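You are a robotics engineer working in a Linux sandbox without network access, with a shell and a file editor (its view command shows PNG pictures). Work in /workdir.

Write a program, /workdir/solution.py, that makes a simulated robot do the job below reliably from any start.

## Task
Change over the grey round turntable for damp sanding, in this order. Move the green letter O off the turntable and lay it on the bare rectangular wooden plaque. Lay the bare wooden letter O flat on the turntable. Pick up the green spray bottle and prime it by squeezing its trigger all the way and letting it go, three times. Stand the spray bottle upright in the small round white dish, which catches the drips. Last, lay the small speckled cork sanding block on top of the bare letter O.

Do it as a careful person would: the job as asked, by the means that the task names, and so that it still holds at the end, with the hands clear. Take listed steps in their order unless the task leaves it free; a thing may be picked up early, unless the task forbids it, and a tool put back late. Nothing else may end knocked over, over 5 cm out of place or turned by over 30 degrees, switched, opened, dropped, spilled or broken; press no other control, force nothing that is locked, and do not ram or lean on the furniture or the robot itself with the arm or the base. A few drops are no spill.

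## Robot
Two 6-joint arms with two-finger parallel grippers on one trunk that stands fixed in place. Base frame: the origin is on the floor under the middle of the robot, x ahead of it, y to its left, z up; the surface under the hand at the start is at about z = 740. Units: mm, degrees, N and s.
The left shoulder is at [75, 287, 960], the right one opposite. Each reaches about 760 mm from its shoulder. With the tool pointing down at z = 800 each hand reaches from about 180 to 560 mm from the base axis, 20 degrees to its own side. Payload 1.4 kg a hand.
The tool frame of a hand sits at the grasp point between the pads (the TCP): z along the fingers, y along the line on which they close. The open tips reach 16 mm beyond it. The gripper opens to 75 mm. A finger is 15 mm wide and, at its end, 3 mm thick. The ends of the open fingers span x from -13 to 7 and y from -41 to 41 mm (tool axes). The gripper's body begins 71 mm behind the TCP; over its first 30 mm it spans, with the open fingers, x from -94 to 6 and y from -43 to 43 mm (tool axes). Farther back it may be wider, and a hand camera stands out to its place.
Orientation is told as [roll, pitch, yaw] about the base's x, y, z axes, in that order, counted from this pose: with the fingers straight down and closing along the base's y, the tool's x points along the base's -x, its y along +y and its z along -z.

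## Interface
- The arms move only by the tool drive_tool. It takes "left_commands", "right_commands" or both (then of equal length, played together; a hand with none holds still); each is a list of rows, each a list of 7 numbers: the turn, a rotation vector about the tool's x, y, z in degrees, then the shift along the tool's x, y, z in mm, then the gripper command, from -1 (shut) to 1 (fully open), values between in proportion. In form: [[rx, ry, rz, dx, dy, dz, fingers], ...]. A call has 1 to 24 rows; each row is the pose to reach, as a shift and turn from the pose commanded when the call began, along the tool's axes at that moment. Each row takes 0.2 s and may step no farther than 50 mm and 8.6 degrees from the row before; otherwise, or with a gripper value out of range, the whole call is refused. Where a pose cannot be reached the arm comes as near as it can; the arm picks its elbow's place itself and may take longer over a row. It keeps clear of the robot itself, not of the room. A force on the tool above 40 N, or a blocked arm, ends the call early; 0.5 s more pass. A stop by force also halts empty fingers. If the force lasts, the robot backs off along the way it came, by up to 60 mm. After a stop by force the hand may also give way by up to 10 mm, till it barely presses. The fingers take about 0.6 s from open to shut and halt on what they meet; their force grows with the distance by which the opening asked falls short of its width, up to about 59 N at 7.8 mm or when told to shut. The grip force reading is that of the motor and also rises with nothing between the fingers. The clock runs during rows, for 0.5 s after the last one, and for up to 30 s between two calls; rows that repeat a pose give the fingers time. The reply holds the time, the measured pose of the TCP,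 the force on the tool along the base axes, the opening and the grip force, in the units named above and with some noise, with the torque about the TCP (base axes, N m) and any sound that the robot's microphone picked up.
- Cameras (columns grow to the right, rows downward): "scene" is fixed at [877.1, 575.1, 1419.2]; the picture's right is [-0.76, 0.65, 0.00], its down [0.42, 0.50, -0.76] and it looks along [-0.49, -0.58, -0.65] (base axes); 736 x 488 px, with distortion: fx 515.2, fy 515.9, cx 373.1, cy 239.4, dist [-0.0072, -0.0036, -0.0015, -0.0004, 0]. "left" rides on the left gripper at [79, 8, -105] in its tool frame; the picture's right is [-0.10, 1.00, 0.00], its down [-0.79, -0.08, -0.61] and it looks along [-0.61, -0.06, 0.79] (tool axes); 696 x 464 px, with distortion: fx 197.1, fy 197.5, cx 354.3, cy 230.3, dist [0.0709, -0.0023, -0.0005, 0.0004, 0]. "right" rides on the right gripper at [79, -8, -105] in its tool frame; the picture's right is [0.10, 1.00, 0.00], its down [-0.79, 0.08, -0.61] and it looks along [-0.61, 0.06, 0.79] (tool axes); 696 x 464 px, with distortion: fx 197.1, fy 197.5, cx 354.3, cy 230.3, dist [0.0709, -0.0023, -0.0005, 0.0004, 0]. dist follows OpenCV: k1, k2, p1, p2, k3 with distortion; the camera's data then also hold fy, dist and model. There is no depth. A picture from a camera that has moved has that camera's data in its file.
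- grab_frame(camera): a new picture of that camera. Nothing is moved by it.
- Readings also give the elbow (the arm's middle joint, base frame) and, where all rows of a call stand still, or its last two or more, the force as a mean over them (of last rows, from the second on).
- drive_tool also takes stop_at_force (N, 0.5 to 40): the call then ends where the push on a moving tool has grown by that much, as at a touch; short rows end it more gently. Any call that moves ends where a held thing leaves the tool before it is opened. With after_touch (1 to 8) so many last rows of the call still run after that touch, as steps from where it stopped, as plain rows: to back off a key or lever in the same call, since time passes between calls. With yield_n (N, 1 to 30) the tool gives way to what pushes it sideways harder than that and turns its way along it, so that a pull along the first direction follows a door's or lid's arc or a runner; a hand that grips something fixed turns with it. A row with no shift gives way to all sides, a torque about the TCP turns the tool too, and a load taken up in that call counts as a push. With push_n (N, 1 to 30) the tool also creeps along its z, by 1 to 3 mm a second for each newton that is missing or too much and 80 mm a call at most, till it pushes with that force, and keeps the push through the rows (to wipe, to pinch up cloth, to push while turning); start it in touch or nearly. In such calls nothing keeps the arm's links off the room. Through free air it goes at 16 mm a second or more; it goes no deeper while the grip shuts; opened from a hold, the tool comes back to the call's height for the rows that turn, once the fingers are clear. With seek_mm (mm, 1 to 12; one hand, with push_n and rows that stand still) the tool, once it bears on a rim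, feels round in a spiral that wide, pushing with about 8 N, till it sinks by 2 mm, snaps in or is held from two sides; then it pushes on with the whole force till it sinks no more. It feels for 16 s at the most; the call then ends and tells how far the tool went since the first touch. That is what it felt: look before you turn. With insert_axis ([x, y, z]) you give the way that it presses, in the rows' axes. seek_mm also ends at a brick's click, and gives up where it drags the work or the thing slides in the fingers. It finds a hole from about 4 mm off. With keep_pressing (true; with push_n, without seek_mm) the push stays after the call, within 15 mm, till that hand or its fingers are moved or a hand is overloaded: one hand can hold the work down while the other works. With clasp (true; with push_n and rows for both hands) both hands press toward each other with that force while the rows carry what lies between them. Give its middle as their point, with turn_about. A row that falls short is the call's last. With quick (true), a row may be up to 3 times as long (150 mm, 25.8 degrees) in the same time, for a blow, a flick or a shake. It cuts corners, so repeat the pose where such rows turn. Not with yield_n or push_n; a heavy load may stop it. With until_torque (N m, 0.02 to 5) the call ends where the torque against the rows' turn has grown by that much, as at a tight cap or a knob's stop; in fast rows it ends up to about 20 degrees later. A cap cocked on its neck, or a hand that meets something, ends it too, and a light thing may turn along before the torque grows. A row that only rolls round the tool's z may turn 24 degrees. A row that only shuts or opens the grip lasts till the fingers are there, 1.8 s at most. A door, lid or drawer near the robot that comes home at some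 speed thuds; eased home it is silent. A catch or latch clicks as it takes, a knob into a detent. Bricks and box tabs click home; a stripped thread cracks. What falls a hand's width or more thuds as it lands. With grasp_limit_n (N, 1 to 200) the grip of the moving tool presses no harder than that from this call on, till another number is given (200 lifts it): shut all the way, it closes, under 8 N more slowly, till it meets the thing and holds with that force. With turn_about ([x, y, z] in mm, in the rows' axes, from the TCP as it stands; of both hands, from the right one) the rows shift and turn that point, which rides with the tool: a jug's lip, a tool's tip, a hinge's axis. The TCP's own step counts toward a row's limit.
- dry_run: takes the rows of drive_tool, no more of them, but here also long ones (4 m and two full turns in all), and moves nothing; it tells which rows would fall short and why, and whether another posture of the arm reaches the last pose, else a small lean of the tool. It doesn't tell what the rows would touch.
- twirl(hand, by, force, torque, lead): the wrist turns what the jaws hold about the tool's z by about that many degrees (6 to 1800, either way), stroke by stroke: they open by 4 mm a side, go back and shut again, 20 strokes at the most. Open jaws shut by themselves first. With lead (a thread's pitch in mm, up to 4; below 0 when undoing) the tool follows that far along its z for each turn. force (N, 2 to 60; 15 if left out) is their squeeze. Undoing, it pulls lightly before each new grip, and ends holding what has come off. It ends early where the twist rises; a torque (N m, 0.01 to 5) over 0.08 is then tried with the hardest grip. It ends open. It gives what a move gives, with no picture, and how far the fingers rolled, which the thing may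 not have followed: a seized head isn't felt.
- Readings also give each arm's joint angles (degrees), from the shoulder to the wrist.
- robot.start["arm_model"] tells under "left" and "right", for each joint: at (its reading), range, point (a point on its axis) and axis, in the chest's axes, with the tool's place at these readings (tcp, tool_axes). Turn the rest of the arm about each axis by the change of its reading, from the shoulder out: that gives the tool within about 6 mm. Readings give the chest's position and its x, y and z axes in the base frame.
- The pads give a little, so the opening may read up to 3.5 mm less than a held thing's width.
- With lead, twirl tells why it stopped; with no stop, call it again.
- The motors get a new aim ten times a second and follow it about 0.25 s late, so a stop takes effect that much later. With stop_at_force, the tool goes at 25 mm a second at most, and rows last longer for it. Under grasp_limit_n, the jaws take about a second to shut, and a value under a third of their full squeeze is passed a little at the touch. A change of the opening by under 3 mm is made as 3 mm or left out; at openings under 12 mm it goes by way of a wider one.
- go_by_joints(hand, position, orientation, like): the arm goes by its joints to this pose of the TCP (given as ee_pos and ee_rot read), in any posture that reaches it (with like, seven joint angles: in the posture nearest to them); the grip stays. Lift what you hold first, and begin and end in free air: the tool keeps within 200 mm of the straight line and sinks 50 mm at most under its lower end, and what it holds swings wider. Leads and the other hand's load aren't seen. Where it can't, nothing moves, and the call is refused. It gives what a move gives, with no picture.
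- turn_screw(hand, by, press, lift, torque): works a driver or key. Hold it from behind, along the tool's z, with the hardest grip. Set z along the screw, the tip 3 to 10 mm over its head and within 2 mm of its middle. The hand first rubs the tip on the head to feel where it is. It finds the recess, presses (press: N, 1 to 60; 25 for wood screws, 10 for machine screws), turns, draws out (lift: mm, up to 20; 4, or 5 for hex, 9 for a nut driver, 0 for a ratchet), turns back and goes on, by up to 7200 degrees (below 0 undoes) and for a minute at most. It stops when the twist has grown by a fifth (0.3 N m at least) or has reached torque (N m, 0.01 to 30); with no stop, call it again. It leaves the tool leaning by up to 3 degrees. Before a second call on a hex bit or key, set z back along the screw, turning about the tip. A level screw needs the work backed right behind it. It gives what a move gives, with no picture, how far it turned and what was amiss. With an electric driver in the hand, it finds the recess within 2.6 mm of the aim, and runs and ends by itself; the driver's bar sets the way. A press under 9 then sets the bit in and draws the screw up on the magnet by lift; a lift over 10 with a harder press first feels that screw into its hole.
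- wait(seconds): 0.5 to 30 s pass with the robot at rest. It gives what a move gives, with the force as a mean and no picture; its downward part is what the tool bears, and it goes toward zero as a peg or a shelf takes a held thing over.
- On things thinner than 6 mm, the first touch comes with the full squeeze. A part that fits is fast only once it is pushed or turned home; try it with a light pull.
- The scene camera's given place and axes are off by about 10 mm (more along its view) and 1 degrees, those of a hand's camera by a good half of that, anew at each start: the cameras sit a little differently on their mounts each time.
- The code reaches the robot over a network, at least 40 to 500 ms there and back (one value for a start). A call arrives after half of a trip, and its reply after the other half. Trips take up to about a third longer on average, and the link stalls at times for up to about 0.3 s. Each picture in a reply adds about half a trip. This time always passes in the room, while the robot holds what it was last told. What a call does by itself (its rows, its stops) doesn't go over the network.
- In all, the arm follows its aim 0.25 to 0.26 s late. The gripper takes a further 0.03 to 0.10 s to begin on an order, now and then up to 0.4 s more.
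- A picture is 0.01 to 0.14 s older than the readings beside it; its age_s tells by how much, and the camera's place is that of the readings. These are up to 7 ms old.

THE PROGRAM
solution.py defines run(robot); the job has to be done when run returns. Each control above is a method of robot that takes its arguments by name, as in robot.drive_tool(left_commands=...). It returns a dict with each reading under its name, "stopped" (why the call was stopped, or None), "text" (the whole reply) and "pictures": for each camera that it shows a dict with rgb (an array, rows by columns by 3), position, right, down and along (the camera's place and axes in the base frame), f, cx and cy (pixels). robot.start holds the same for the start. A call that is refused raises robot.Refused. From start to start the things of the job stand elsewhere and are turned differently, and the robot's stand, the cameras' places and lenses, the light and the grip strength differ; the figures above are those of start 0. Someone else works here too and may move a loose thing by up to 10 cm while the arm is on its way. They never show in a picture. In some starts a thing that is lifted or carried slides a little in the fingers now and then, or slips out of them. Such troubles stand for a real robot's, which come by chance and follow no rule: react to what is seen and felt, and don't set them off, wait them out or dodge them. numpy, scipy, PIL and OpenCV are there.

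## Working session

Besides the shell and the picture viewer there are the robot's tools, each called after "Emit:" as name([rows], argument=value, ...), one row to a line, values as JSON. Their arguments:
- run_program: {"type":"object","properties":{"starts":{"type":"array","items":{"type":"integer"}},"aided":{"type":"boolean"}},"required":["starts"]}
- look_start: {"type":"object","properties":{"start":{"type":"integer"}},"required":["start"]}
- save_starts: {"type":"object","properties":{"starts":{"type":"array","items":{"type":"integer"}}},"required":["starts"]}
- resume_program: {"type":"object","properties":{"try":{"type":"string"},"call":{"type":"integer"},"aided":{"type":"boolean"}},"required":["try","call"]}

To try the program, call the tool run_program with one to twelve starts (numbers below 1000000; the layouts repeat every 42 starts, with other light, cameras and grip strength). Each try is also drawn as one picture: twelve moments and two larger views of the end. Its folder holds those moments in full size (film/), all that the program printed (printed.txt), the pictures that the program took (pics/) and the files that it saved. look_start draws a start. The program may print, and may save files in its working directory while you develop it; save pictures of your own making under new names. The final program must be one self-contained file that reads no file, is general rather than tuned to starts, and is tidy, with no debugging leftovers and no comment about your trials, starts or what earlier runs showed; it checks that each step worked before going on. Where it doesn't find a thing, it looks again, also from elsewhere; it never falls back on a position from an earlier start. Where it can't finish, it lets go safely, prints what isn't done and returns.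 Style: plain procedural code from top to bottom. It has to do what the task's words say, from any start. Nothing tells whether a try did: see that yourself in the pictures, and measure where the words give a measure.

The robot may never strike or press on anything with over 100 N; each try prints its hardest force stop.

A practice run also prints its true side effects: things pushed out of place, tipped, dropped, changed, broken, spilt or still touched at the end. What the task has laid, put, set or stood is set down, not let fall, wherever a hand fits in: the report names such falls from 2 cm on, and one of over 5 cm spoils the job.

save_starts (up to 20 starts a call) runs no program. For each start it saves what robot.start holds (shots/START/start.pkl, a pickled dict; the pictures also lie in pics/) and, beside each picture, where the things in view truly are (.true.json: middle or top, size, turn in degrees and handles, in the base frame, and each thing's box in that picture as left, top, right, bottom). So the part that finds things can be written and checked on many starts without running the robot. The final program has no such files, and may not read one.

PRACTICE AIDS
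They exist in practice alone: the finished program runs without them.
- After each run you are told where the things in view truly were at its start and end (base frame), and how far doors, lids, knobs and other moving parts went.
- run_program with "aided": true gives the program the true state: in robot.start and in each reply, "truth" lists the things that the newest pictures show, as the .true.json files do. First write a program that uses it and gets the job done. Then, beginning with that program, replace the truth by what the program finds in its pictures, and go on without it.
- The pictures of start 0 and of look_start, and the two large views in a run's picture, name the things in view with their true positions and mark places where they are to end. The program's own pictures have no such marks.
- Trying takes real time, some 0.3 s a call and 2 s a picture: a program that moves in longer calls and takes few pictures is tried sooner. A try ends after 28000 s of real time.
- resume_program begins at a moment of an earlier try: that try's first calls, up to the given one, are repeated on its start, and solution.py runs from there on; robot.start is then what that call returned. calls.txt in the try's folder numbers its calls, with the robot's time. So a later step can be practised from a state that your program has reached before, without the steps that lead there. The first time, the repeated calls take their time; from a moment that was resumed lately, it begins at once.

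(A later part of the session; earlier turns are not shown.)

```bash
cd /workdir; cat src/e_motion.py
```

```text
# ---------------------------------------------------------------- moving

HIGH = TABLE + 275  # above every thing of the job
FRICTION = np.array([[0, 0.05, 0.42, 0.4, 0.3, 0.22],  # degrees by which each joint trails its command,
                     [0.4, 1.3, 0, 0, 0, 0]])  # and so many more for each metre of reach
LONGEST_LAG = 42  # an arm that ends its rows much farther than this from its command counts as blocked
BERTH = 22  # the robot halts an arm that comes nearer than this to the other one
SOFTNESS = np.array([0.72, 0.72, 0.72, 5.7, 5.7, 5.7])  # degrees for each N m
WEIGHTS = {"green O": (2, 15), "bare O": (2, 15), "bottle": (5.4, 70), "block": (0.5, 15)}  # N, and the middle's height


def read_pose(reply, hand):
    return pose(reply[hand + "_ee_pos"], turn("xyz", reply[hand + "_ee_rot"]) @ DOWN)


def note(world, reply):
    for hand in SIDE:
        world["angles"][hand] = backward(hand, read_pose(reply, hand))[0]
        world["width"][hand] = reply[hand + "_width"]


def after_move(world, hand, aim, reply):
    """Notes what a move has done, and raises if it was stopped or lost its load."""
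    note(world, reply)
    world["aim"][hand] = read_pose(reply, hand) if reply["stopped"] else aim
    world["parked"].discard(hand)
    check_hold(world)
    if reply["stopped"]:
        raise RuntimeError(f"the {hand} arm {reply['stopped']}")


def check_hold(world):
    """Raises if a thing has left the hand that held it."""
    for hand in SIDE:
        name = held(world, hand)
        if name and world["width"][hand] < WIDTHS[name] - 8:
            count_as_put_down(world, name)
            world["dropped"].add(name)
            world["layings"][name] = 0
            raise RuntimeError(f"the {name} slipped out of the {hand} hand")


def count_as_put_down(world, name, T=None):
    if T is None:
        T = thing_pose(world, name)
        T = level(T, ground(world["belief"], name, T[None, :3, 3])[0])
    world["belief"] = with_thing(world["belief"], name, T, doubt_at_rest(name, T))
    world["credit"][name] = 0


def drive(world, hand, corners):
    """Commands a hand along straight lines through some poses."""
    aims = [world["aim"][hand]]
    for corner in corners:
        step = untwist(inv(aims[-1]) @ corner)
        count = 1 + int(max(norm(step[:3]) / 35, norm(step[3:]) / 6))
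        aims += list(aims[-1] @ twist(np.outer(np.arange(1, count + 1) / count, step)))
    for first in range(1, len(aims), 24):
        batch = np.array(aims[first:first + 24])
        rows = [[*step[3:], *step[:3], world["opening"][hand] / 37.5 - 1]
                for step in untwist(inv(aims[first - 1]) @ batch).tolist()]
        after_move(world, hand, batch[-1], world["robot"].drive_tool(**{hand + "_commands": rows}))


def step_to(world, hand, aim):
    """Commands a pose close by in the base frame, and not from the last command as rows do."""
    orientation = Rotation.from_matrix(aim[:3, :3] @ DOWN).as_euler("xyz", degrees=True)
    after_move(world, hand, aim, world["robot"].go_by_joints(
        hand=hand, position=aim[:3, 3].tolist(), orientation=orientation.tolist(),
        like=np.insert(backward(hand, aim)[0], 2, 0).tolist()))


def set_fingers(world, hand, opening):
    if opening != world["opening"][hand]:
        world["opening"][hand] = opening
        drive(world, hand, [world["aim"][hand]] * 2)


def sag(world, hand, angles):
    """By how much the joints' commands have to lead to bear what the hand holds."""
    name = held(world, hand)
    if not name:
        return 0 * angles
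    weight, height = WEIGHTS[name]
    tools = forward(hand, angles[..., None, :] + np.vstack([np.zeros(6), np.degrees(0.001) * np.eye(6)]))[0]
    heights = apply(tools @ world["belief"]["place"][name], height * UP[None])[..., 0, 2]
    return weight * SOFTNESS * (heights[..., 1:] - heights[..., :1])


def commands(world, hand, path, bearing=1):
    """The poses to command so that the soft joints follow a path of readings against load and friction.

    A joint that goes on the way it came keeps the lead that it has now, so that new tries close in.
    """
    now = world["angles"][hand]
    lead = backward(hand, world["aim"][hand])[0] - now - sag(world, hand, now)
    friction = FRICTION[0] + FRICTION[1] * norm(world["aim"][hand][:2, 3] - [60, 300 * SIDE[hand]]) / 1000
    least, most = np.clip(lead, -friction - 1, -friction), np.clip(lead, friction, friction + 1)
    aims = path + bearing * sag(world, hand, path)
    for k, step in enumerate(np.diff([now, *path], axis=0)):
        lead = np.clip(lead + 10 * step, least, most)
        aims[k] += lead
    return forward(hand, np.clip(aims, JOINT_LOW + 0.5, JOINT_HIGH - 0.5))[0]


def follow(world, hand, path):
    """Takes an arm along a path of readings: in one go, or step by step where its load makes it lag far."""
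    aims = commands(world, hand, path)
    if apart(aims, forward(hand, path)[0])[0].max() < LONGEST_LAG:
        drive(world, hand, aims)
    else:
        for angles in path:
            step_to(world, hand, commands(world, hand, angles[None])[0])


def glide(world, hand, T, stride=8, easing=False):
    """Takes a tool straight to a true pose near by. With easing it hands its load over to what lies beneath."""
    now = tool_pose(world, hand)
    step = untwist(inv(now) @ T)
    count = 1 + int(max(norm(step[:3]), 3 * norm(step[3:])) / stride)
    shares = np.arange(1, count + 1)[:, None] / count
    path = readings_for(world["belief"], hand, now @ twist(shares * step))[0]
    if easing:
        drive(world, hand, commands(world, hand, path, 1 - shares))
    else:
        follow(world, hand, path)


def feel(world, hand, T):
    """Takes a tool slowly to a pose among things, and returns how far off it stays."""
    miss = np.inf
    for _ in range(3):
        glide(world, hand, T, 4)
        miss, before = apart(tool_pose(world, hand), T)[0], miss
        if miss < 3 or miss > min(25, before - 1.5):
            break
    return miss


def path_cost(world, hand, poses, berth=BERTH):
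    """For paths of read poses, what each pose costs in reach and clearance, and its smallest gap."""
    belief, name = world["belief"], held(world, hand)
    angles, stretch = backward(hand, poses)
    margin = np.minimum(stretch, np.minimum(angles - JOINT_LOW, JOINT_HIGH - angles).min(-1))
    solids, neighbour = obstacles(world), other_arm(world, hand)
    known, other, wanted = arm_gaps(world, hand, angles, world["width"][hand], solids)
    points, radii, _ = balls(belief, hand, angles, world["width"][hand])
    gaps = np.minimum(np.minimum(known, other), distance(neighbour, points, 85 + berth) - radii - berth)
    wanted = np.minimum(wanted + 22, 45)
    if name:
        load = apply(true_arm(belief, hand, angles)[0] @ belief["place"][name], LOADS[name])
        gap = np.minimum(np.minimum(distance(solids + neighbour, load, 40), load[..., 2] - TABLE), clutter_gap(world, load))
        gaps, wanted = np.concatenate([gaps, gap.min(-1, keepdims=True)], -1), np.r_[wanted, 35]
    cost = (4 * np.maximum(0, 1 - gaps / wanted) ** 2 + np.maximum(0, -gaps)).max(-1)
    cost += 2 * np.maximum(0, 1 - margin) + 2 * ramp(stretch, 18, 0) ** 2
    cost[..., 1:] += np.maximum(0, np.abs(np.diff(angles, axis=-2)).max(-1) - 15)
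    return cost, np.minimum(gaps.min(-1), margin + 5)


def route(world, hand, goal, berth):
    """A path of readings up to a goal: the joints' own way, bent round whatever is in it."""
    start = world["angles"][hand]
    ends = forward(hand, np.array([start, goal]))[0]
    shares = np.linspace(0, 1, int(np.clip(max(np.abs(goal - start).max() / 3.5, apart(*ends)[0] / 16), 9, 48)))
    direct = forward(hand, start + np.outer(shares, goal - start))[0]
    if held(world, hand):
        upward = unit(ends[0, 2, :3] + np.outer(shares, ends[1, 2, :3] - ends[0, 2, :3]))
        leaning = np.einsum("nij,nj->ni", direct[:, :3, :3], upward)
        righting = np.cross(leaning, UP) / np.sinc(np.arccos(np.clip(leaning[:, 2:], -0.99, 1)) / np.pi)
        direct[:, :3, :3] = Rotation.from_rotvec(righting).as_matrix() @ direct[:, :3, :3]
    knots = [0, 0.14, 0.38, 0.62, 0.86, 1]
    hats = np.array([np.interp(shares, knots, np.eye(6)[k]) for k in range(1, 5)]).T
    arches = [aside * turn("z", heading)[:, 0] + height * UP for height in (0, 30, 60, 110, 170, 240)
              for aside, heading in [(0, 0)] + [(90, heading) for heading in range(0, 360, 60)]]
    bends = np.array([0.6, 1, 1, 0.6])[:, None] * np.array(arches)[:, None]
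    spread = np.full((4, 3), 20 + 0.1 * apart(*ends)[0])
    for count in range(24):
        paths = pose(hats @ bends) @ direct
        cost, gaps = path_cost(world, hand, paths, berth)
        length = norm(np.diff(paths[..., :3, 3], axis=1), axis=-1).sum(1)
        dip = np.maximum(0, ends[:, 2, 3].min() - 10 - paths[..., 2, 3]).sum(1)
        order = np.argsort(cost.sum(1) + length / 100 + dip / 20)
        best, best_cost, gap = paths[order[0]], cost[order[0]], gaps[order[0]]
        if best_cost.max() < 0.3 + best_cost[[0, -1]].max() and (best_cost.mean() < 0.3 or count > 8):
            break
        elite = bends[order[:8]]
        spread = 0.7 * spread + 0.3 * elite.std(0) if count else spread
        noise = world["dice"].standard_normal((2, 100, 4, 3))
        bends = np.concatenate([elite, elite[0] + 0.7 * spread * (noise[0] + noise[1, :, :1])])
    if gap.min() < min(2, gap[0] - 3, gap[-1] - 3):
        raise RuntimeError(f"no clear path for the {hand} arm")
    return backward(hand, best[1:])[0]


def renew_aim(world, hand):
    """Commands the pose that a hand has: rows count from the last command, which a stop leaves in doubt."""
    angles = world["angles"][hand]
    try:
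        step_to(world, hand, forward(hand, np.clip(angles + sag(world, hand, angles), JOINT_LOW + 0.5, JOINT_HIGH - 0.5))[0])
    except world["robot"].Refused as refusal:
        print("Going on from the last command:", refusal)


def travel(world, hand, T):
    """Takes a tool through free air to a true pose."""
    for count in range(3):
        renew_aim(world, hand)
        follow(world, hand, route(world, hand, readings_for(world["belief"], hand, T)[0], BERTH + 10 * count))
        if apart(tool_pose(world, hand), T)[0] < 20:
            return
    raise RuntimeError(f"the {hand} hand did not arrive")


def lift(world, hand, height):
    """Raises a hand, first sideways if something is in the way above it or its load."""
    asides = np.array([np.zeros(3)] + [far * turn("z", heading)[:, 0] for far in (12, 25, 45) for heading in range(0, 360, 30)])
    rises = np.r_[8, 12, 14, 16, np.linspace(20, max(height, 20), 5)]
    shifts = asides[:, None] * np.clip((np.arange(9) - 1) / 2, 0, 1)[:, None] + np.outer(rises, UP)
    paths = pose(shifts) @ forward(hand, world["angles"][hand])[0]
    best = paths[(path_cost(world, hand, paths)[0].sum(1) + norm(asides, axis=1) / 4).argmin()]
    follow(world, hand, backward(hand, best)[0])


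def park(world, hand):
    """Folds an idle arm up at its own side, where it hides least from the scene camera."""
    if hand in world["parked"] or held(world, hand):
        return
    belief = world["belief"]
    swings = np.arange(-20, 121, 10)
    headings = SIDE[hand] * swings
    poses = pointing([60, 300 * SIDE[hand], HIGH + 35] + 270 * turn("z", headings)[..., 0], headings, 20)
    cost = posture_cost(world, hand, poses, 75, obstacles(world), 0 * UP) + np.abs(swings - 50) / 30
    eye = camera_pose(world["views"][0], belief)[:3, 3]
    points = np.concatenate([apply(T, LOADS[name][::6]) for name, T in obstacles(world)[1:]])
    for k, angles in enumerate(readings_for(belief, hand, poses)[0]):
        cost[k] += 30 * hidden(arm_solids(belief, hand, angles, 75), points, eye).mean()
    travel(world, hand, poses[cost.argmin()])
    world["parked"].add(hand)


# ---------------------------------------------------------------- looking

SPOTS = FIELD[::10, ::10].reshape(-1, 3) + (TABLE + 20) * UP


def take_picture(world, camera):
    """A view from a camera, once the arms have stopped swinging."""
    for _ in range(4):
        before = dict(world["angles"])
        note(world, world["robot"].wait(seconds=0.5))
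        if max(np.abs(world["angles"][hand] - before[hand]).max() for hand in SIDE) < 0.35:
            break
    check_hold(world)
    return prepare(world, camera, world["robot"].grab_frame(camera=camera)["pictures"][camera])


def look(world, camera, wanted=()):
    return study(world, take_picture(world, camera), wanted)


def nearness(places, radius):
    """For each spot of the table, how near it is to one of some poses, from 0 to 1."""
    return np.max([np.exp(-0.5 * (norm(SPOTS[:, :2] - T[:2, 3], axis=1) / radius) ** 2) for T in places], 0)


def best_view(world, hand, spots, interest, flank):
    """The high pose from which a hand's camera sees most of interest: its worth, and how well it sees each spot.

    A flank is a direction across which the camera is to look.
    """
    bearing, far, height, askew, tilt = world["dice"].uniform([-120, 200, 0, -50, 0], [120, 640, 50, 50, 55], (1500, 5)).T
    places = [60, 300 * SIDE[hand], HIGH] + far[:, None] * turn("z", bearing)[..., 0] + np.outer(height, UP)
    poses = pointing(places, bearing + askew, tilt)
    for way in (-15, HOVER):
        poses = poses[posture_cost(world, hand, poses, 75, obstacles(world) + other_arm(world, hand), way * UP) < 0.5]
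    cameras = poses @ world["mount"][hand]
    local = apply(inv(cameras), spots)
    across, down = (local[..., k] / np.maximum(local[..., 2], 1) for k in (0, 1))
    shown = (ramp(np.abs(across), 1.4, 1) * ramp(down, -1.05, -0.85) * ramp(norm(local, axis=-1), 750, 300)
             * ramp(down - 0.5 * ramp(np.abs(across), 0.4, 1.1), 0, -0.2)
             * (1 - (unit(spots - cameras[:, None, :3, 3]) @ flank) ** 2))
    solids = obstacles(world, *(name for name in THINGS if name != "bottle")) + other_arm(world, hand)
    options = [(0, hand, None, None)]
    for k in np.argsort(-shown @ interest)[:25]:
        clear = shown[k] * ~hidden(solids, spots, cameras[k, :3, 3])
        options.append((clear @ interest, hand, poses[k], clear))
    return max(options, key=lambda option: option[0])


def go_and_see(world, hands, interest):
    """Brings a free hand to the best view of the table. Returns its picture and how well that shows each spot."""
    _, hand, T, shown = max((best_view(world, hand, SPOTS, interest, 0 * UP) for hand in hands), key=lambda option: option[0])
    if T is None:
        raise RuntimeError("no place to look from")
    travel(world, hand, T)
    set_fingers(world, hand, 75)
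    return take_picture(world, hand), shown


def watch_bottle(world, hand):
    """Brings the free hand to where its camera sees the bottle's broad side and the dish below it, if it can."""
    bottle = thing_pose(world, "bottle")
    spots = np.vstack([apply(bottle, LOADS["bottle"][::2]), apply(thing_pose(world, "dish"), LOADS["dish"])])
    worth, _, T, _ = best_view(world, hand, spots, np.full(len(spots), 1 / len(spots)), bottle[:3, 0])
    if worth > 0.05:
        travel(world, hand, T)


def calibrate(world, hand):
    """Finds how a hand's camera sits, from a picture of the fingers against the room. Returns that view."""
    if tool_pose(world, hand)[2, 3] < HIGH - 45:
        set_fingers(world, hand, 20)
    lift(world, hand, HIGH - tool_pose(world, hand)[2, 3])
    for heading in SIDE[hand] * np.array([5, 30, -15]):
        travel(world, hand, pointing([60, 300 * SIDE[hand], HIGH + 130] + 450 * turn("z", heading)[:, 0], heading, 72))
        set_fingers(world, hand, 75)
        view = take_picture(world, hand)
        belief, marks = fit(world["belief"], view, FINGERS)
        if min(marks.get(name, (0, 0))[0] for name in FINGERS) > 0.25:
            world["belief"] = belief
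            return view
    raise RuntimeError(f"the {hand} camera does not show the fingers")


def survey(world):
    """Finds every thing with two cameras, and charts what else stands on the table."""
    views, unseen = world["views"], np.ones(len(SPOTS))

    def doubtful():
        return [name for name in THINGS if len(world["witnesses"][name]) < 2]

    def examine(view):
        views.append(view)
        study(world, view, doubtful(), views)

    study(world, views[0], doubtful(), views)
    finger_views = [calibrate(world, hand) for hand in SIDE]
    for view in views[1:3]:
        study(world, view, doubtful(), views)
    for count in range(10):
        if count >= 3 and not doubtful():
            break
        places = world["belief"]["place"]
        sure = [T for name, T in places.items() if name not in doubtful()] or [pose([450, 0, TABLE])]
        interest = nearness([*places.values(), *sure], 90)
        if count and doubtful():
            interest = 0.4 * nearness(sure, 300) + 4 * nearness([places.get(name, sure[0]) for name in doubtful()], 50)
        view, shown = go_and_see(world, [list(SIDE)[count]] if count < 2 else SIDE, interest * unseen)
        unseen *= 1 - 0.85 * shown
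        examine(view)
        if count >= 2:
            park(world, OTHER[view["camera"]])
            examine(take_picture(world, "scene"))
    places, world["belief"] = world["belief"]["place"], first_belief()
    for view in finger_views:
        study(world, view)
    for name, T in places.items():
        world["belief"] = with_thing(world["belief"], name, T, RESTING)
    for view in views:
        study(world, view)
    missing = [name for name in THINGS if name not in places]
    if missing:
        raise RuntimeError("did not find the " + " nor the ".join(missing))
    chart_table(world)


def locate(world, *names):
    """Makes sure of where things are: by the scene camera, else from ever new places."""
    def missing():
        return [name for name in names if lost(world, name)]

    look(world, "scene", names)
    hands = [hand for hand in SIDE if not held(world, hand)]
    unseen = np.ones(len(SPOTS))
    for count in range(6):
        if not missing():
            return
        interest = nearness([thing_pose(world, name) for name in missing()], 70 + 50 * count)
        view, shown = go_and_see(world, hands, interest * unseen)
        unseen *= 1 - 0.7 * shown
        study(world, view, missing(), [view] * (count > 1))
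        if missing() and count % 2:
            for hand in hands:
                park(world, hand)
            view = take_picture(world, "scene")
            study(world, view, missing(), [view] * (count > 1))
    if missing():
        raise RuntimeError("lost sight of the " + " and the ".join(missing()))
```

```bash
cd /workdir; cat src/f_job.py; cat dev/wrap.py; cat dev/lg.sh; cat dev/ed.py
```

```text
# ---------------------------------------------------------------- taking and laying

STROKES = 3
PULLED = 38, 54  # the opening across the collar and a trigger that is pulled all the way


def home_in(world, hand, target, way, tolerance, names, cameras):
    """Brings a tool in line with target(), which each picture makes surer, and a short way before it."""
    for count in range(6):
        glide(world, hand, pose(way) @ target())
        for camera in cameras * (count % 2 == 0):
            look(world, camera, names)
        T, now = target(), tool_pose(world, hand)
        miss = norm(np.cross(T[:3, 3] - now[:3, 3], unit(way)))
        if miss < tolerance * (1 + 0.2 * count) and apart(T, now)[1] < 2 + 0.4 * count:
            return
        if miss > 35:
            break
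    raise RuntimeError(f"the {hand} hand did not come in line with the {names[-1]}")


def pick(world, hand, name, grasp):
    """Grips a thing and lifts it. The hand comes from above, or along its fingers to see more of a tall thing."""
    park(world, OTHER[hand])
    planned, opening = thing_pose(world, name), OPENINGS[name]
    way = -1.3 * (planned @ grasp)[:3, 2]
    if name != "bottle" or posture_cost(world, hand, planned @ grasp, 75, obstacles(world, name), HOVER * way) > 12:
        way = UP
    travel(world, hand, pose(HOVER * way) @ planned @ grasp)
    set_fingers(world, hand, opening)
    if name not in look(world, hand, [name]):
        look(world, "scene", [name])
    if lost(world, name) or np.max(apart(planned, thing_pose(world, name))) > 16:
        raise RuntimeError(f"the {name} is not where it was")
    world["failed grasps"][name].append(grasp)
    home_in(world, hand, lambda: thing_pose(world, name) @ grasp, 35 * way, 3, [name], [hand])
    world["touched"].add(name)
    if feel(world, hand, thing_pose(world, name) @ grasp) > 7:
        raise RuntimeError(f"the fingers did not get down round the {name}")
    set_fingers(world, hand, 0)
    if not -7 < world["width"][hand] - WIDTHS[name] < 12:
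        set_fingers(world, hand, opening)
        raise RuntimeError(f"the fingers missed the {name}")
    world["taken at"][hand] = tool_pose(world, hand)
    hold = inv(squared(inv(thing_pose(world, name)) @ tool_pose(world, hand)))
    world["belief"] = with_thing(world["belief"], name, hold, GRIPPED, hand)
    lift(world, hand, HOVER - 10)
    world["failed grasps"][name].pop()
    look(world, "scene" if name == "bottle" else hand, [name])


def best_end(world, hand, name, ends, inertia):
    """Of some poses for a held thing, the one that suits the way it is held, or None.

    Where reach is short it may come down a little aslant, and pivots level between the pads.
    """
    grasp, now = inv(world["belief"]["place"][name]), thing_pose(world, name)
    change = norm(ends[0][:, :2, 3] - now[:2, 3], axis=1) + 2 * apart(ends[0], now)[1]
    slants = np.array([0, -3, 3] if name == "bottle" else [0, -4, 4, -8, 8])
    poses = ends[0] @ twist(np.outer(slants, [0, 0, 0, *grasp[:3, 1]]))[:, None]
    cost = np.concatenate([laying_cost(world, hand, name, grasp[None], (slanted, ends[1])) for slanted in poses])
    cost = cost + inertia * change + np.abs(slants)[:, None]
    return poses.reshape(-1, 4, 4)[cost.argmin()] if np.isfinite(cost.min(initial=np.inf)) else None


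def set_down(world, hand, name, ends, target=None):
    """Lays a held thing in one of the poses that ends() gives. Returns False if none is in reach."""
    names = [name, target] if target else [name]
    cameras = ["scene", OTHER[hand]] if target == "dish" else ["scene" if name == "bottle" else hand]

    def base():
        return thing_pose(world, target) if target else np.eye(4)

    for count in range(4):
        end = best_end(world, hand, name, ends(), 0.03 if count else 0.002)
        if end is None:
            return False
        if count and np.max(apart(raised(end, HOVER), thing_pose(world, name))) < 22:
            break
        park(world, OTHER[hand])
        travel(world, hand, raised(end, HOVER) @ inv(world["belief"]["place"][name]))
        look(world, cameras[0], names)
        locate(world, *names[1:])
    if target == "dish":
        watch_bottle(world, OTHER[hand])
    end = inv(base()) @ end

    def tool_goal():
        return base() @ end @ inv(world["belief"]["place"][name])

    for height, tolerance in {"dish": [(33, 2.5), (11, 1.5)], "plaque": [(45, 2.5)]}.get(target, [(33, 4)]):
        home_in(world, hand, tool_goal, height * UP, tolerance, names, cameras)
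    if feel(world, hand, raised(tool_goal(), 3)) < (6 if target == "dish" else 14):
        glide(world, hand, raised(tool_goal(), -13), 3, easing=True)
    if target == "dish":
        look(world, OTHER[hand], names)
    floor = (base() @ end)[2, 3]
    if apply(thing_pose(world, name), LOADS[name])[:, 2].min() > floor + (4 if target == "dish" else 7):
        raise RuntimeError(f"the {name} met something before it was down")
    if thing_pose(world, name)[2, 3] < floor - 9:
        world["off table"] = np.maximum(world["off table"], 60 - norm(FIELD[..., :2] - (base() @ end)[:2, 3], axis=-1))
        raise RuntimeError(f"the {name} found no rest")
    let_go(world, hand, level(thing_pose(world, name), floor))
    return True


def let_go(world, hand, T=None):
    """Takes the strain out of the arm, so that it does not spring, then opens the fingers and rises."""
    name = held(world, hand)
    count_as_put_down(world, name, T)
    drive(world, hand, [forward(hand, world["angles"][hand])[0]] * 2)
    set_fingers(world, hand, min(75, world["width"][hand] + (40 if name == "bottle" else 20)))
    glide(world, hand, raised(tool_pose(world, hand), HOVER))
    look(world, hand, [name])


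def put_aside(world, hand, name, spot=None):
    """Sets a held thing on a free spot: the one given, else the nearest."""
    def ends():
        poses, cost = free_spots(world, name)
        return poses, cost + np.max(apart(poses, thing_pose(world, name) if spot is None else spot), 0) / 10

    if not set_down(world, hand, name, ends):
        raise RuntimeError(f"no free spot for the {name}")


def put_down_all(world, but=None):
    for hand in SIDE:
        if held(world, hand) not in (None, but):
            put_aside(world, hand, held(world, hand))


def take(world, name, onward_cost):
    """Picks a thing up in a way that suits its next use, after shifting it if need be. Returns the hand."""
    for _ in range(3):
        _, hand, grasp, spot = plan(world, name, onward_cost)
        if hand is None:
            break
        pick(world, hand, name, grasp)
        if spot is None:
            return hand
        put_aside(world, hand, name, spot)
        locate(world, name)
    raise RuntimeError(f"no grasp of the {name} will do")


def stand_bottle_aside(world):
    locate(world, "bottle")
    spots = spots_out_of_the_way(world)
    hand = take(world, "bottle", cheapest_laying(world, "bottle", spots))
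    put_aside(world, hand, "bottle", best_end(world, hand, "bottle", spots, 0.002))
    locate(world, "bottle")


def rests_on(world, name, target):
    """Whether a thing has been laid on its target, not let fall there, and lies well."""
    if world["belief"]["holder"][name] or not world["layings"][name]:
        return False
    T = inv(thing_pose(world, target)) @ thing_pose(world, name)
    room = {"plaque": (55, 44), "turntable": (55, 55), "dish": (12, 12), "bare O": (28, 35)}[target]
    lean = 5 + 1.5 * world["layings"][name]
    return upright(T, lean) and abs(T[2, 3] - TOPS[target]) < 7 and (np.abs(T[:2, 3]) < room).all()


def bring(world, name, target):
    hand = world["belief"]["holder"][name]
    put_down_all(world, name)
    if not hand:
        locate(world, target, name)
        if rests_on(world, name, target):
            return
        if "bottle" not in world["touched"] and bottle_in_the_way(world, name, target):
            stand_bottle_aside(world)
        hand = take(world, name, cheapest_laying(world, name, goals(world, name, target)))
    if not set_down(world, hand, name, lambda: goals(world, name, target, fine=True), target):
        put_aside(world, hand, name)
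        raise RuntimeError(f"the {name} has to be held in another way")
    world["layings"][name] += 1
    locate(world, target, name)
    if not rests_on(world, name, target):
        raise RuntimeError(f"the {name} did not stay on the {target}")


# ---------------------------------------------------------------- priming

def squeeze_trigger(world, hand):
    """Pulls the trigger and lets it go. Tells whether it went all the way and came back."""
    widths = []
    for opening in (0, 75):
        world["opening"][hand] = opening
        drive(world, hand, [world["aim"][hand]] * 6)
        widths.append(world["width"][hand])
    return PULLED[0] < widths[0] < PULLED[1] and widths[1] > 70


def prime(world):
    holder = world["belief"]["holder"]["bottle"]
    if not holder:
        locate(world, "dish", "bottle")
        standing = cheapest_laying(world, "bottle", goals(world, "bottle", "dish"))
        holder = take(world, "bottle", lambda arm, grasps: (priming_options(world, arm, grasps)[0]
                                                            + np.minimum(standing(arm, grasps), REGRASP + 2)))
    hand, grasp = OTHER[holder], inv(world["belief"]["place"]["bottle"])
    cost, place, squeeze = (column[0] for column in priming_options(world, holder, grasp[None]))
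    if not np.isfinite(cost):
        put_aside(world, holder, "bottle")
        raise RuntimeError("the bottle has to be held in another way")
    park(world, hand)
    travel(world, holder, place @ grasp)
    look(world, "scene", ["bottle"])

    def tool_goal():
        return thing_pose(world, "bottle") @ squeeze

    set_fingers(world, hand, 75)
    travel(world, hand, tool_goal() @ pose([0, 0, -RUN_IN]))
    look(world, hand, ["bottle"])
    try:
        home_in(world, hand, tool_goal, -42 * tool_goal()[:3, 2], 2.5, ["bottle"], [hand])
        while world["strokes"] < STROKES:
            if feel(world, hand, tool_goal()) > 7:
                raise RuntimeError("the fingers did not get round the trigger")
            if not squeeze_trigger(world, hand):
                raise RuntimeError("the trigger was not pulled all the way")
            world["strokes"] += 1
    finally:
        set_fingers(world, hand, 75)
        glide(world, hand, tool_pose(world, hand) @ pose([0, 0, -RUN_IN]))
    look(world, hand, ["bottle"])


# ---------------------------------------------------------------- the job

def get_clear(world):
    """After trouble: fingers let go of what they grip by mistake, and a hand that is low among the things comes up."""
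    for hand in SIDE:
        if not held(world, hand) and world["width"][hand] > world["opening"][hand] + 5:
            set_fingers(world, hand, min(75, world["width"][hand] + 24))
        if tool_pose(world, hand)[2, 3] < HIGH and path_cost(world, hand, forward(hand, world["angles"][hand][None])[0])[1] < 15:
            lift(world, hand, 45)


def persist(world, tries, step, *arguments):
    """Tries a step until it works, and tells whether it did."""
    for count in range(tries):
        try:
            if count:
                get_clear(world)
            step(world, *arguments)
            return True
        except (RuntimeError, world["robot"].Refused) as trouble:
            print("Trouble:", trouble)
    return False


def rest(world):
    """Sets down whatever is held, where it came from if nothing else works, and takes both hands clear."""
    persist(world, 2, put_down_all)
    for hand in SIDE:
        if held(world, hand):
            travel(world, hand, raised(world["taken at"][hand], HOVER))
            feel(world, hand, world["taken at"][hand])
            glide(world, hand, raised(tool_pose(world, hand), -13), 3, easing=True)
            let_go(world, hand)
        park(world, hand)


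def check_all(world):
    """With the hands out of the way, sees that everything is still in its place, and puts it back if not."""
    rest(world)
    for name, target in PLACES.items():
        bring(world, name, target)


def first_world(robot):
    aims = {hand: read_pose(robot.start, hand) for hand in SIDE}
    pictures = robot.start["pictures"]
    world = {"robot": robot, "belief": first_belief(), "angles": {}, "width": {}, "aim": aims,
             "opening": dict.fromkeys(SIDE, 75), "parked": set(), "touched": set(), "dropped": set(),
             "taken at": {}, "strokes": 0,
             "mount": {hand: inv(aims[hand]) @ picture_pose(pictures[hand]) for hand in SIDE},
             "layings": dict.fromkeys(THINGS, 0), "credit": dict.fromkeys(THINGS, 0),
             "witnesses": {name: set() for name in THINGS},
             "failed grasps": {name: [] for name in THINGS}, "dice": np.random.default_rng(0),
             **dict.fromkeys(("clutter gap", "outside", "off table"), np.zeros(FIELD.shape[:2]))}
    note(world, robot.start)
    world["views"] = [prepare(world, camera, pictures[camera]) for camera in ("scene", *SIDE)]
    world["last angles"] = dict(world["angles"])
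    return world


PLACES = {"green O": "plaque", "bare O": "turntable", "bottle": "dish", "block": "bare O"}
STEPS = [("find the things", survey),
         ("lay the green O on the plaque", bring, "green O", "plaque"),
         ("lay the bare O on the turntable", bring, "bare O", "turntable"),
         ("prime the bottle", prime),
         ("stand the bottle in the dish", bring, "bottle", "dish"),
         ("lay the block on the bare O", bring, "block", "bare O"),
         ("check that all of it holds", check_all)]


def run(robot):
    world = first_world(robot)
    todo = list(STEPS)
    while todo and persist(world, 7, *todo[0][1:]):
        todo.pop(0)
    persist(world, 3, rest)
    print("Not done: " + "; ".join(step[0] for step in todo) if todo else "The turntable is changed over.")


# ================= development wrapper
import sys, pickle, time, copy, traceback
_N={'green O':'ring letter','bare O':'bare oh letter','plaque':'bare plaque','block':'sanding block','dish':'mixing dish','turntable':'banding wheel top','bottle':'water mister'}
_LOG=[]; _SNAP=[]; _T={'truth':None,'time':0,'calls':0,'pic':None}
np.set_printoptions(precision=1,suppress=True,linewidth=220)
def _log(*a): _LOG.append('%3d %5.1f '%(_T['calls'],_T['time'])+' '.join(str(x) for x in a))
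_SLIPS=[]
def _slip(robot,f,k,kw):
    w=_T.get('world')
    if not _SLIPS or not w or k!='drive_tool': return
    h='left' if 'left_commands' in kw else 'right'; n=held(w,h); rows=kw[h+'_commands']
    fr=sys._getframe(); names=[]
    while fr: names.append(fr.f_code.co_name); fr=fr.f_back
    if 'rng' not in _T:
        _T['rng']=np.random.default_rng(int(abs(sum(robot.start['left_ee_pos']))*10)); _T['when']={x:_T['rng'].choice(['lift','travel']) for x in _SLIPS}
    if n in _SLIPS and _T['when'][n] in names and len(rows)>5:
        _SLIPS.remove(n); m=int(_T['rng'].integers(len(rows)//3,len(rows)))
        f(**{h+'_commands':rows[:m]}); f(**{h+'_commands':[[0]*6+[min(1,w['width'][h]/37.5-1+0.25)]]*2}); r=f(**{h+'_commands':[[0]*6+[-1]]*2}); _T['calls']+=2
        _log('!! FORCED DROP',n,_T['when'][n],m,len(rows))
        return {**r,'stopped':'the held thing left the tool'}
class _Robot:
    def __init__(s,r): s.r=r; s.start=r.start; s.Refused=r.Refused; _T['truth']=r.start.get('truth')
    def __getattr__(s,k):
        f=getattr(s.r,k)
        def g(**kw):
            _T['calls']+=1
            r=_slip(s.r,f,k,kw) or f(**kw); _T['time']=r.get('time_s',_T['time'])
            if k=='grab_frame': _T['truth']=r.get('truth'); _T['pic']=r['pictures'][kw['camera']]
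            elif k=='drive_tool' or r['stopped']:
                h='left' if 'left_commands' in kw or kw.get('hand')=='left' else 'right'
                snd=r['text'][r['text'].find('sound'):][:80].replace('\n',' ') if 'sound' in r['text'] else ''
                _log('     ',k[:5],h[0],len(kw.get(h+'_commands',[])),np.array(r[h+'_ee_pos']),'w',r[h+'_width'],'f',r[h+'_finger_force'],np.array(r[h+'_contact_force']),(r['stopped'] or '')[:70],snd)
            return r
        return g
def _errs(world):
    if not _T['truth']: return ''
    out=''
    things=_T['truth']['things'] if isinstance(_T['truth'],dict) else _T['truth']
    d={t['name']:t for t in things}; E={}
    for k,n in _N.items():
        if n in d and k in world['belief']['place']:
            t=d[n]; c=np.array(t.get('centre',t.get('top')))
            m={'bottle':[-8.7,0,112.5],'turntable':[0,0,58],'dish':[0,0,14],'plaque':[0,0,9]}.get(k,[0,0,15.3])
            T=thing_pose(world,k); E[k]=(apply(T,np.array([m],float))[0]-c,t,T)
    if not E: return ''
    common=np.median([e[0] for e in E.values()],0); out='(%.0f,%.0f,%.0f)'%tuple(common)
    for k,(e,t,T) in E.items():
        e=e-common
        if norm(e)>3 or world['belief']['holder'][k] or t.get('tilt',0)>2: out+=' %s(%.0f,%.0f,%.0f%s)'%(k[:3],*e,' t%s/%.0f'%(t.get('tilt'),np.degrees(np.arccos(min(1,T[2,2])))) if world['belief']['holder'][k] or t.get('tilt') else '')
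    if 'small spray bottle trigger' in d and d['small spray bottle trigger']['now']>0.5: out+=' trig %s'%d['small spray bottle trigger']['now']
    if 'banding wheel head' in d and abs(d['banding wheel head']['now']-_T.get('wheel',0))>1.5: _T['wheel']=d['banding wheel head']['now']; out+=' WHEEL %s'%_T['wheel']
    return out
_prepare=prepare
def prepare(world,camera,picture):
    v=_prepare(world,camera,picture); v['raw']={**picture,'rgb':cv2.imencode('.jpg',picture['rgb'],[1,98,cv2.IMWRITE_JPEG_SAMPLING_FACTOR,cv2.IMWRITE_JPEG_SAMPLING_FACTOR_444])[1]}; v['truth']=_T['truth']; return v
_study=study
def study(world,view,wanted=(),jury=()):
    anywhere=bool(jury)
    snap=copy.deepcopy({k:v for k,v in world.items() if k not in('robot','views','clutter gap','outside','off table','dice')})
    snap['angles'],snap['width']=view['angles'],view['width']
    t=time.process_time(); seen=_study(world,view,wanted,jury)
    _SNAP.append({'world':snap,'camera':view['camera'],'wanted':list(wanted),'anywhere':anywhere,'truth':view['truth'],'pic':view['raw'],'after':world['belief'],'call':_T['calls']})
    new=[n[:3] for n in THINGS if n in snap['belief']['place'] and np.max(apart(snap['belief']['place'][n],world['belief']['place'][n])[0])>12]
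    _log('look#%d'%(len(_SNAP)-1),view['camera'],' '.join(n[:3]+('?' if n not in seen else '') for n in wanted),'|',' '.join(n[:3] for n in seen),'|','JUMP %s'%new if new else '',_errs(world),'%.1fs'%(time.process_time()-t))
    return seen
def _trace(name,show=lambda a,r:''):
    f=globals()[name]
    def g(*a,**k):
        t=time.process_time()
        try: r=f(*a,**k)
        except Exception as e: _log('!!',name,repr(e)[:150]); raise
        _log('<',name,[x for x in a[1:] if isinstance(x,str)],show(a,r),'%.1fs'%(time.process_time()-t)); return r
    globals()[name]=g
def _d(T):
    z=T[:3,2]; return '%s h%.0f t%.0f'%(T[:3,3],np.degrees(np.arctan2(z[1],z[0])),np.degrees(np.arccos(np.clip(-z[2],-1,1))))
_trace('plan',lambda a,r:'cost %.1f %s %s spot %s'%(r[0],r[1],r[2] is not None and _d(thing_pose(a[0],a[1])@r[2]),r[3] is not None and r[3][:3,3]))
_trace('home_in',lambda a,r:'miss %s %.1fdeg'%(tool_pose(a[0],a[1])[:3,3]-a[2]()[:3,3]-a[3],apart(a[2](),tool_pose(a[0],a[1]))[1]))
_trace('glide',lambda a,r:'miss %s %.1fdeg'%(tool_pose(a[0],a[1])[:3,3]-a[2][:3,3],apart(a[2],tool_pose(a[0],a[1]))[1]))
_trace('travel',lambda a,r:_d(a[2])+' miss %s'%(tool_pose(a[0],a[1])[:3,3]-a[2][:3,3]))
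_trace('route',lambda a,r:'n %d gap %.0f'%(len(r),path_cost(a[0],a[1],forward(a[1],r)[0])[1].min()))
_trace('calibrate',lambda a,r:'%s %s'%(a[0]['belief']['error'][SLOT[a[1]]][9:],np.array([q for q,_ in fit(a[0]['belief'],r,FINGERS,False)[1].values()])*10))
for _n in ('pick','set_down','lift','locate','squeeze_trigger','get_clear'): _trace(_n,lambda a,r:r if r is not None else '')
_JOINTS=[]
_follow=follow
def follow(world,hand,corners):
    q0=world['angles'][hand]; _follow(world,hand,corners); n=held(world,hand)
    _JOINTS.append((_T['calls'],hand,q0,world['angles'][hand],backward(hand,world['aim'][hand])[0],n,world['belief']['place'].get(n),sys._getframe(1).f_code.co_name))
_trace('watch_bottle')
_first_world=first_world
def first_world(robot):
    _T['world']=_first_world(robot); return _T['world']
_run=run
def run(robot):
    try: _run(_Robot(robot))
    except Exception: print(traceback.format_exc()[-1500:])
    open('log.txt','w').write('\n'.join(_LOG)+'\n')
    w=_T['world']; pickle.dump({'snaps':_SNAP,'joints':_JOINTS,'maps':{k:w[k] for k in('clutter gap','outside','off table')}},open('snaps.pkl','wb'))
#!/bin/sh
# usage: lg.sh run from to [all]
f=$(ls /workdir/runs/$1/log.txt)
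awk -v a=${2:-0} -v b=${3:-9999} '$1>=a && $1<=b' $f | { if [ -n "$4" ]; then grep -v '< route'; else grep -v -e '< route' -e '< lift' -e '< glide' -e '< locate' -e '< get_clear' | awk '$3!="drive" || /stopped|sound/'; fi; } | sed -e 's/  */ /g' -e "s/'//g" -e 's/ [0-9]\.[0-9]s$//' -e 's/\[ /[/g' | cut -c1-${W:-170}
def sub(path, old, new):
    path='/workdir/src/'+{'a':'a_geometry','b':'b_belief','c':'c_vision','d':'d_plan','e':'e_motion','f':'f_job'}[path]+'.py' if len(path)==1 else path
    s=open(path).read(); assert s.count(old)==1,(path,old,s.count(old))
    open(path,'w').write(s.replace(old,new))
def between(path, first, last, new):
    """replace from the start of `first` up to (not including) `last`"""
    path='/workdir/src/'+{'a':'a_geometry','b':'b_belief','c':'c_vision','d':'d_plan','e':'e_motion','f':'f_job'}[path]+'.py' if len(path)==1 else path
    s=open(path).read(); assert s.count(first)==1,(first,s.count(first)); i=s.index(first); j=s.index(last,i+1) if last else len(s)
    open(path,'w').write(s[:i]+new+s[j:])
```

```bash
cd /workdir; ls runs/033_start433; cat runs/033_start433/printed.txt; grep -n '!!' runs/033_start433/log.txt; grep -n '!!' runs/033_start457/log.txt; grep -n '!!' runs/033_start84/log.txt
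```

```text
calls.txt
film
film.png
log.txt
pics
printed.txt
snaps.pkl
solution.py
Trouble: the bottle did not stay on the dish
The turntable is changed over.
187:172 382.8 !! set_down RuntimeError('the green O met something before it was down')
```

```bash
cd /workdir; grep -n 'set_down \[.bottle' runs/033_start433/log.txt; n=$(grep 'set_down \[.bottle' runs/033_start433/log.txt | head -1 | awk '{print $1}'); W=210 dev/lg.sh 033_start433 $((n-40)) $((n+25)) all | cut -c1-210
```

```text
 0 0.0 look#0 scene tur gre? bot bar dis pla blo | tur bot bar dis pla blo | (2,15,0) bar(-4,-0,0) dis(1,3,-0) 10.0s
 1 12.6 drive l 9 [271.2 333.5 1013.8] w 75.0 f 0.0 [-2.5 0.2 -2.1] 
 1 12.6 < lift [left]
 3 18.2 drive l 19 [508.9 340.7 1144.2] w 75.0 f 0.0 [3.8 0.9 3.5] 
 3 18.2 < travel [left] [508.3 339.2 1145. ] h5 t72 miss [0.6 1.5 -0.8]
 5 19.4 < calibrate [left] [-2.7 -0. 3.6 -0. -0.1 -0.1] [3.1 3.3]
 6 21.6 drive r 2 [394.5 -302.6 884.3] w 20.3 f 0.1 [0.1 -0.4 0.3] 
 7 24.1 drive r 9 [406. -301.6 1012.2] w 20.3 f 0.0 [-9.3 -0.5 -5. ] 
 7 24.1 < lift [right]
 9 29.9 drive r 20 [508. -336.7 1144.7] w 20.3 f 0.2 [1.9 -0.1 0.9] 
 9 29.9 < travel [right] [508.3 -339.2 1145. ] h-5 t72 miss [-0.3 2.5 -0.3]
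 10 31.5 drive r 2 [507.8 -337.3 1144.4] w 75.0 f 0.1 [3.6 -0.3 2.6] 
 12 32.8 < calibrate [right] [2.8 -1.9 -1. 0.1 0.2 -0.2] [3.3 3.5]
 12 32.8 look#1 left tur gre? bot bar dis pla blo | tur bot bar dis pla blo | JUMP [tur, bot, bar, dis, blo] (6,2,0) bar(-7,-0,-0) blo(-4,0,-0) tur(3,-4,0)
 12 32.8 look#2 right tur? gre? bot? pla? | | (6,2,0) bar(-7,-0,-0) blo(-4,0,-0) tur(3,-4,0)
 14 52.9 drive l 17 [254. 437. 1009.6] w 75.0 f 0.1 [2.1 -1. 1.4] 
 14 52.9 < travel [left] [249.8 450.9 1020.3] h29 t37 miss [-0.3 -0. 1.3]
 16 54.2 look#3 left tur gre bot pla | tur gre bot dis pla blo | (1,1,0) tur(6,-2,0)
 18 66.9 drive r 24 [415.8 47.8 1022.9] w 75.0 f 0.2 [-7.9 -5.9 -4.8] 
 18 66.9 < travel [right] [416.2 48.9 1023.9] h66 t44 miss [-0.4 -1.1 -1. ]
 20 68.2 look#4 right tur gre pla | tur gre bot dis pla blo | (1,3,0) tur(2,2,1)
 22 78.7 drive l 13 [299.4 215. 1010.3] w 75.0 f 0.1 [-2.7 1.9 -4.5] 
 22 78.7 < travel [left] [295. 213.4 1021.6] h-35 t39 miss [-0.4 0.7 -0.3]
 24 80.0 look#5 left tur | tur gre bar | (1,3,0)
```

View /workdir/runs/033_start433/film.png

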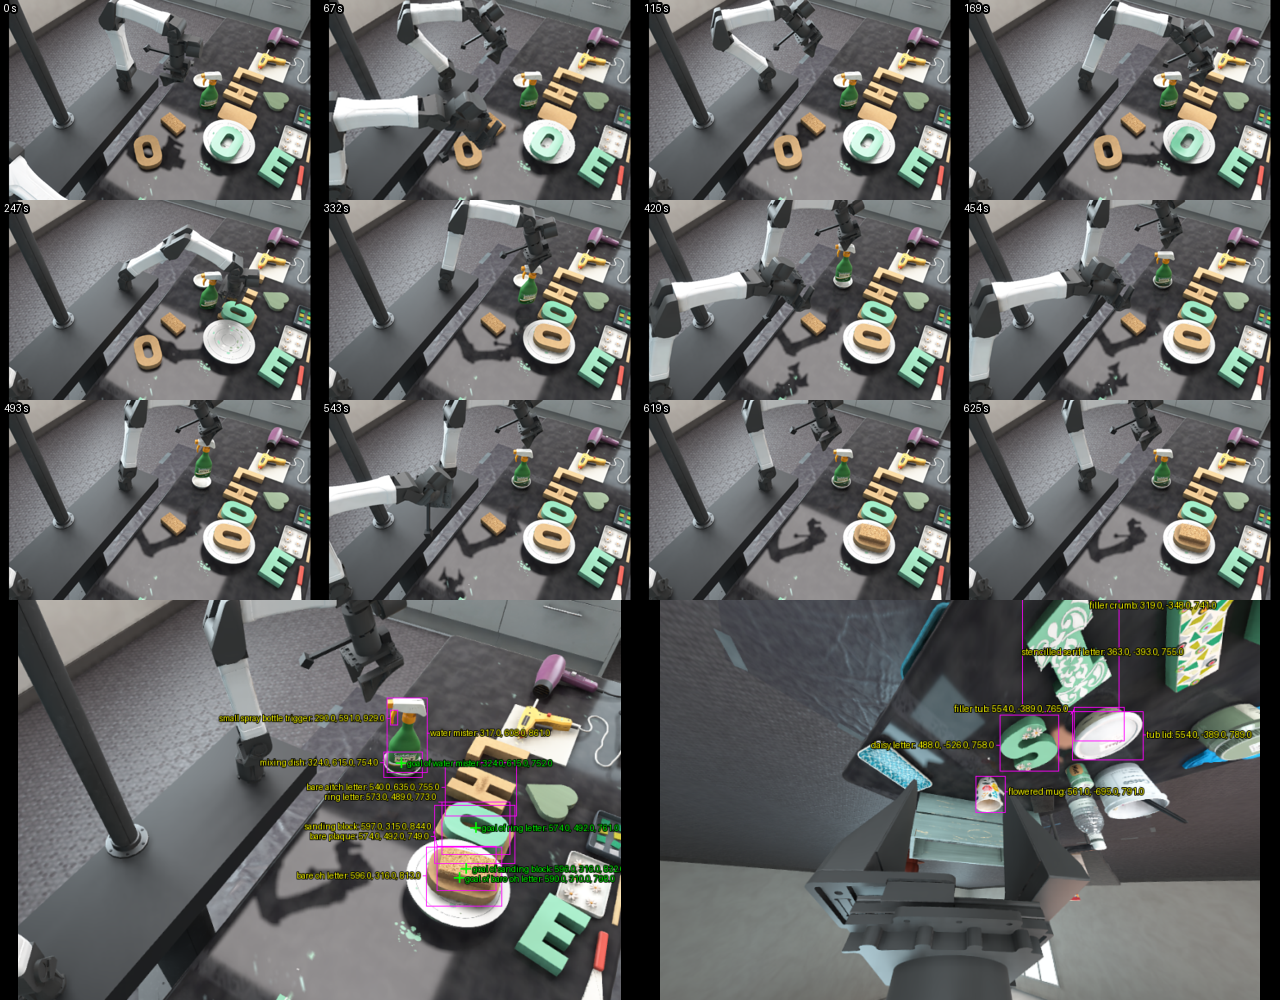

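```bash
cd /workdir; awk '$2>=405 && $2<=545' runs/033_start433/log.txt | grep -v -e '< route' -e '< lift' | sed -e 's/  */ /g' -e "s/'//g" | cut -c1-190 | grep -v ' drive ' 
```

```text
189 416.7 < travel [right] [ 324.9 190.3 1018.4] h63 t54 miss [-0.1 -1.6 1.3] 0.0s
189 416.7 < watch_bottle [right] 0.1s
190 418.3 < glide [left] miss [-0.2 -1.9 -1.9] 0.5deg 0.0s
192 419.6 look#64 scene bot dis | tur gre bot bar dis pla blo | (-1,2,-0) bot(0,-1,6 t1/1) 0.7s
194 421.9 look#65 right bot dis? | tur gre bot bar pla blo | (-1,2,-0) tur(1,1,3) bot(-0,-2,6 t1/1) 0.8s
194 421.9 < home_in [left] miss [-0.8 -2.3 -1.9] 0.6deg 1.6s
195 424.5 < glide [left] miss [-2.3 0.9 0.5] 0.5deg 0.0s
197 425.8 look#66 scene bot dis | tur gre bot bar dis pla blo | (-1,2,-0) bot(-1,0,4 t2/2) 0.7s
199 428.1 look#67 right bot dis? | tur gre bot bar pla blo | (-1,3,-0) tur(2,0,3) bot(-0,0,4 t1/2) 1.3s
200 430.8 < glide [left] miss [-2.1 -0.7 -0.1] 0.6deg 0.0s
201 431.8 < glide [left] miss [-1.2 -1.4 -0. ] 0.5deg 0.0s
203 433.1 look#68 scene bot dis | tur gre bot bar dis pla blo | (-1,2,-0) bot(-0,0,5 t0/2) 0.6s
205 435.3 look#69 right bot dis? | tur gre bot bar pla blo | (-1,3,-0) bot(0,0,4 t0/2) 1.2s
205 435.3 < home_in [left] miss [-1.3 -0.6 0.1] 0.7deg 3.9s
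206 438.4 < glide [left] miss [-0.8 1.3 0.6] 0.4deg 0.0s
207 440.3 < glide [left] miss [-1.5 -1.7 13. ] 1.1deg 0.0s
209 441.6 look#70 right bot dis? | tur gre bot bar pla blo | (-1,2,-0) tur(2,0,3) bot(0,0,4 t2/3) 1.0s
212 447.9 < glide [left] miss [-0.1 -0.5 -1.1] 0.1deg 0.0s
214 449.2 look#71 left bot | tur gre bot bar dis pla | (-1,3,-0) bot(2,1,2 t6/6) 0.8s
214 449.2 < set_down [left, bottle, dish] True 9.1s
216 451.7 look#72 scene dis bot | tur gre bot bar dis pla blo | (-1,3,-0) bot(-1,3,3 t6/8) 0.4s
216 451.7 < locate [dish, bottle] 0.4s
216 451.7 < get_clear [] 0.0s
218 453.7 look#73 scene dis bot | tur gre bot bar dis pla blo | (-1,3,-0) bot(-1,3,3 t6/8) 0.4s
218 453.7 < locate [dish, bottle] 0.4s
218 453.7 < plan [bottle] cost 0.0 left [331.7 598.3 964.5] h45 t33 spot False 0.1s
221 465.4 < travel [right] [ 233.6 -506.8 1050. ] h-50 t20 miss [-0.7 -0.5 -3.5] 0.0s
223 468.7 < travel [left] [ 301.8 567.9 1029.8] h45 t33 miss [-0.6 0.2 0.9] 0.0s
226 471.4 look#74 left bot | tur gre bot bar dis pla | (-1,3,-0) bot(-0,-1,4 t6/7) 0.8s
227 474.2 < glide [left] miss [-1.4 -0. -3. ] 0.4deg 0.0s
229 475.5 look#75 left bot | tur gre bot bar dis pla | (-1,3,-0) bot(-0,-1,4 t6/7) 0.8s
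229 475.5 < home_in [left] miss [-0.1 -0.9 -3.5] 0.4deg 0.8s
230 479.7 < glide [left] miss [-2. 0.4 -0.3] 0.2deg 0.0s
234 485.1 look#76 scene bot | tur gre bot bar dis pla blo | (-1,3,-0) bot(0,-2,6 t5/5) 0.4s
234 485.1 < pick [left, bottle] 2.3s
236 489.3 < travel [left] [ 319.5 614.3 1024.8] h35 t31 miss [-1.9 -1.4 -1.4] 0.0s
238 490.6 look#77 scene bot dis | tur gre bot bar dis pla blo | (-1,3,-0) bot(1,-3,6 t1/1) 0.7s
240 492.9 look#78 scene dis | tur gre bot bar dis pla blo | (-1,3,-0) bot(1,-3,6 t1/1) 0.7s
240 492.9 < locate [dish] 0.7s
243 503.9 < travel [right] [ 190.3 103.5 1018.6] h112 t49 miss [ 1.1 -2.4 0. ] 0.1s
243 503.9 < watch_bottle [right] 0.1s
244 505.5 < glide [left] miss [-0.6 -1.1 -2. ] 0.8deg 0.0s
246 506.7 look#79 scene bot dis | tur gre bot bar dis pla blo | (-1,3,-0) bot(0,-2,6 t1/1) 0.7s
248 509.1 look#80 right bot dis? | gre bot pla blo | (-1,3,-0) bot(0,-1,5 t1/1) 1.1s
248 509.1 < home_in [left] miss [-0.4 0.2 -3.4] 0.8deg 2.0s
249 512.1 < glide [left] miss [-1.3 -0.7 0. ] 0.4deg 0.0s
251 513.3 look#81 scene bot dis | tur gre bot bar dis pla blo | (-1,3,-0) bot(0,-2,5 t2/2) 0.7s
253 515.7 look#82 right bot dis? | gre bot pla blo | (-1,3,-0) bot(1,-1,4 t2/2) 1.2s
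254 518.3 < glide [left] miss [-2.4 -2.3 -0.4] 0.6deg 0.0s
255 519.3 < glide [left] miss [-1.4 1. -1.4] 0.4deg 0.0s
257 520.5 look#83 scene bot dis | tur gre bot bar dis pla blo | (-1,3,-0) bot(-0,1,4 t1/2) 0.7s
259 522.9 look#84 right bot dis? | gre bot pla blo | (-1,3,-0) bot(1,2,4 t1/2) 1.3s
260 525.6 < glide [left] miss [-0.8 -1.7 -0.8] 0.4deg 0.0s
260 525.6 < home_in [left] miss [-0.8 -1.7 -0.8] 0.4deg 4.1s
261 526.7 < glide [left] miss [-0.1 0.5 -0.7] 0.2deg 0.0s
262 528.7 < glide [left] miss [ 0.3 -1. 12.5] 0.8deg 0.0s
264 530.0 look#85 right bot dis? | gre bot pla blo | (-1,3,-0) bot(1,0,3 t1/2) 1.2s
267 536.7 < glide [left] miss [ 0.7 -0.1 -1.7] 0.1deg 0.0s
269 538.0 look#86 left bot | tur gre bot bar dis pla | (-1,3,-0) bot(1,-0,3 t1/1) 0.9s
269 538.0 < set_down [left, bottle, dish] True 9.9s
271 540.6 look#87 scene dis bot | tur gre bot bar dis pla blo | (-1,3,-0) bot(0,-0,4 t1/1) 0.4s
271 540.6 < locate [dish, bottle] 0.5s
273 542.7 look#88 scene bar blo | tur gre bot bar dis pla blo | (-1,3,-0) bot(0,-0,4 t1/1) 0.5s
273 542.7 < locate [bare O, block] 0.5s
273 542.7 < plan [block] cost 0.8 left [336. 291. 764.5] h-18 t36 spot False 0.2s
```

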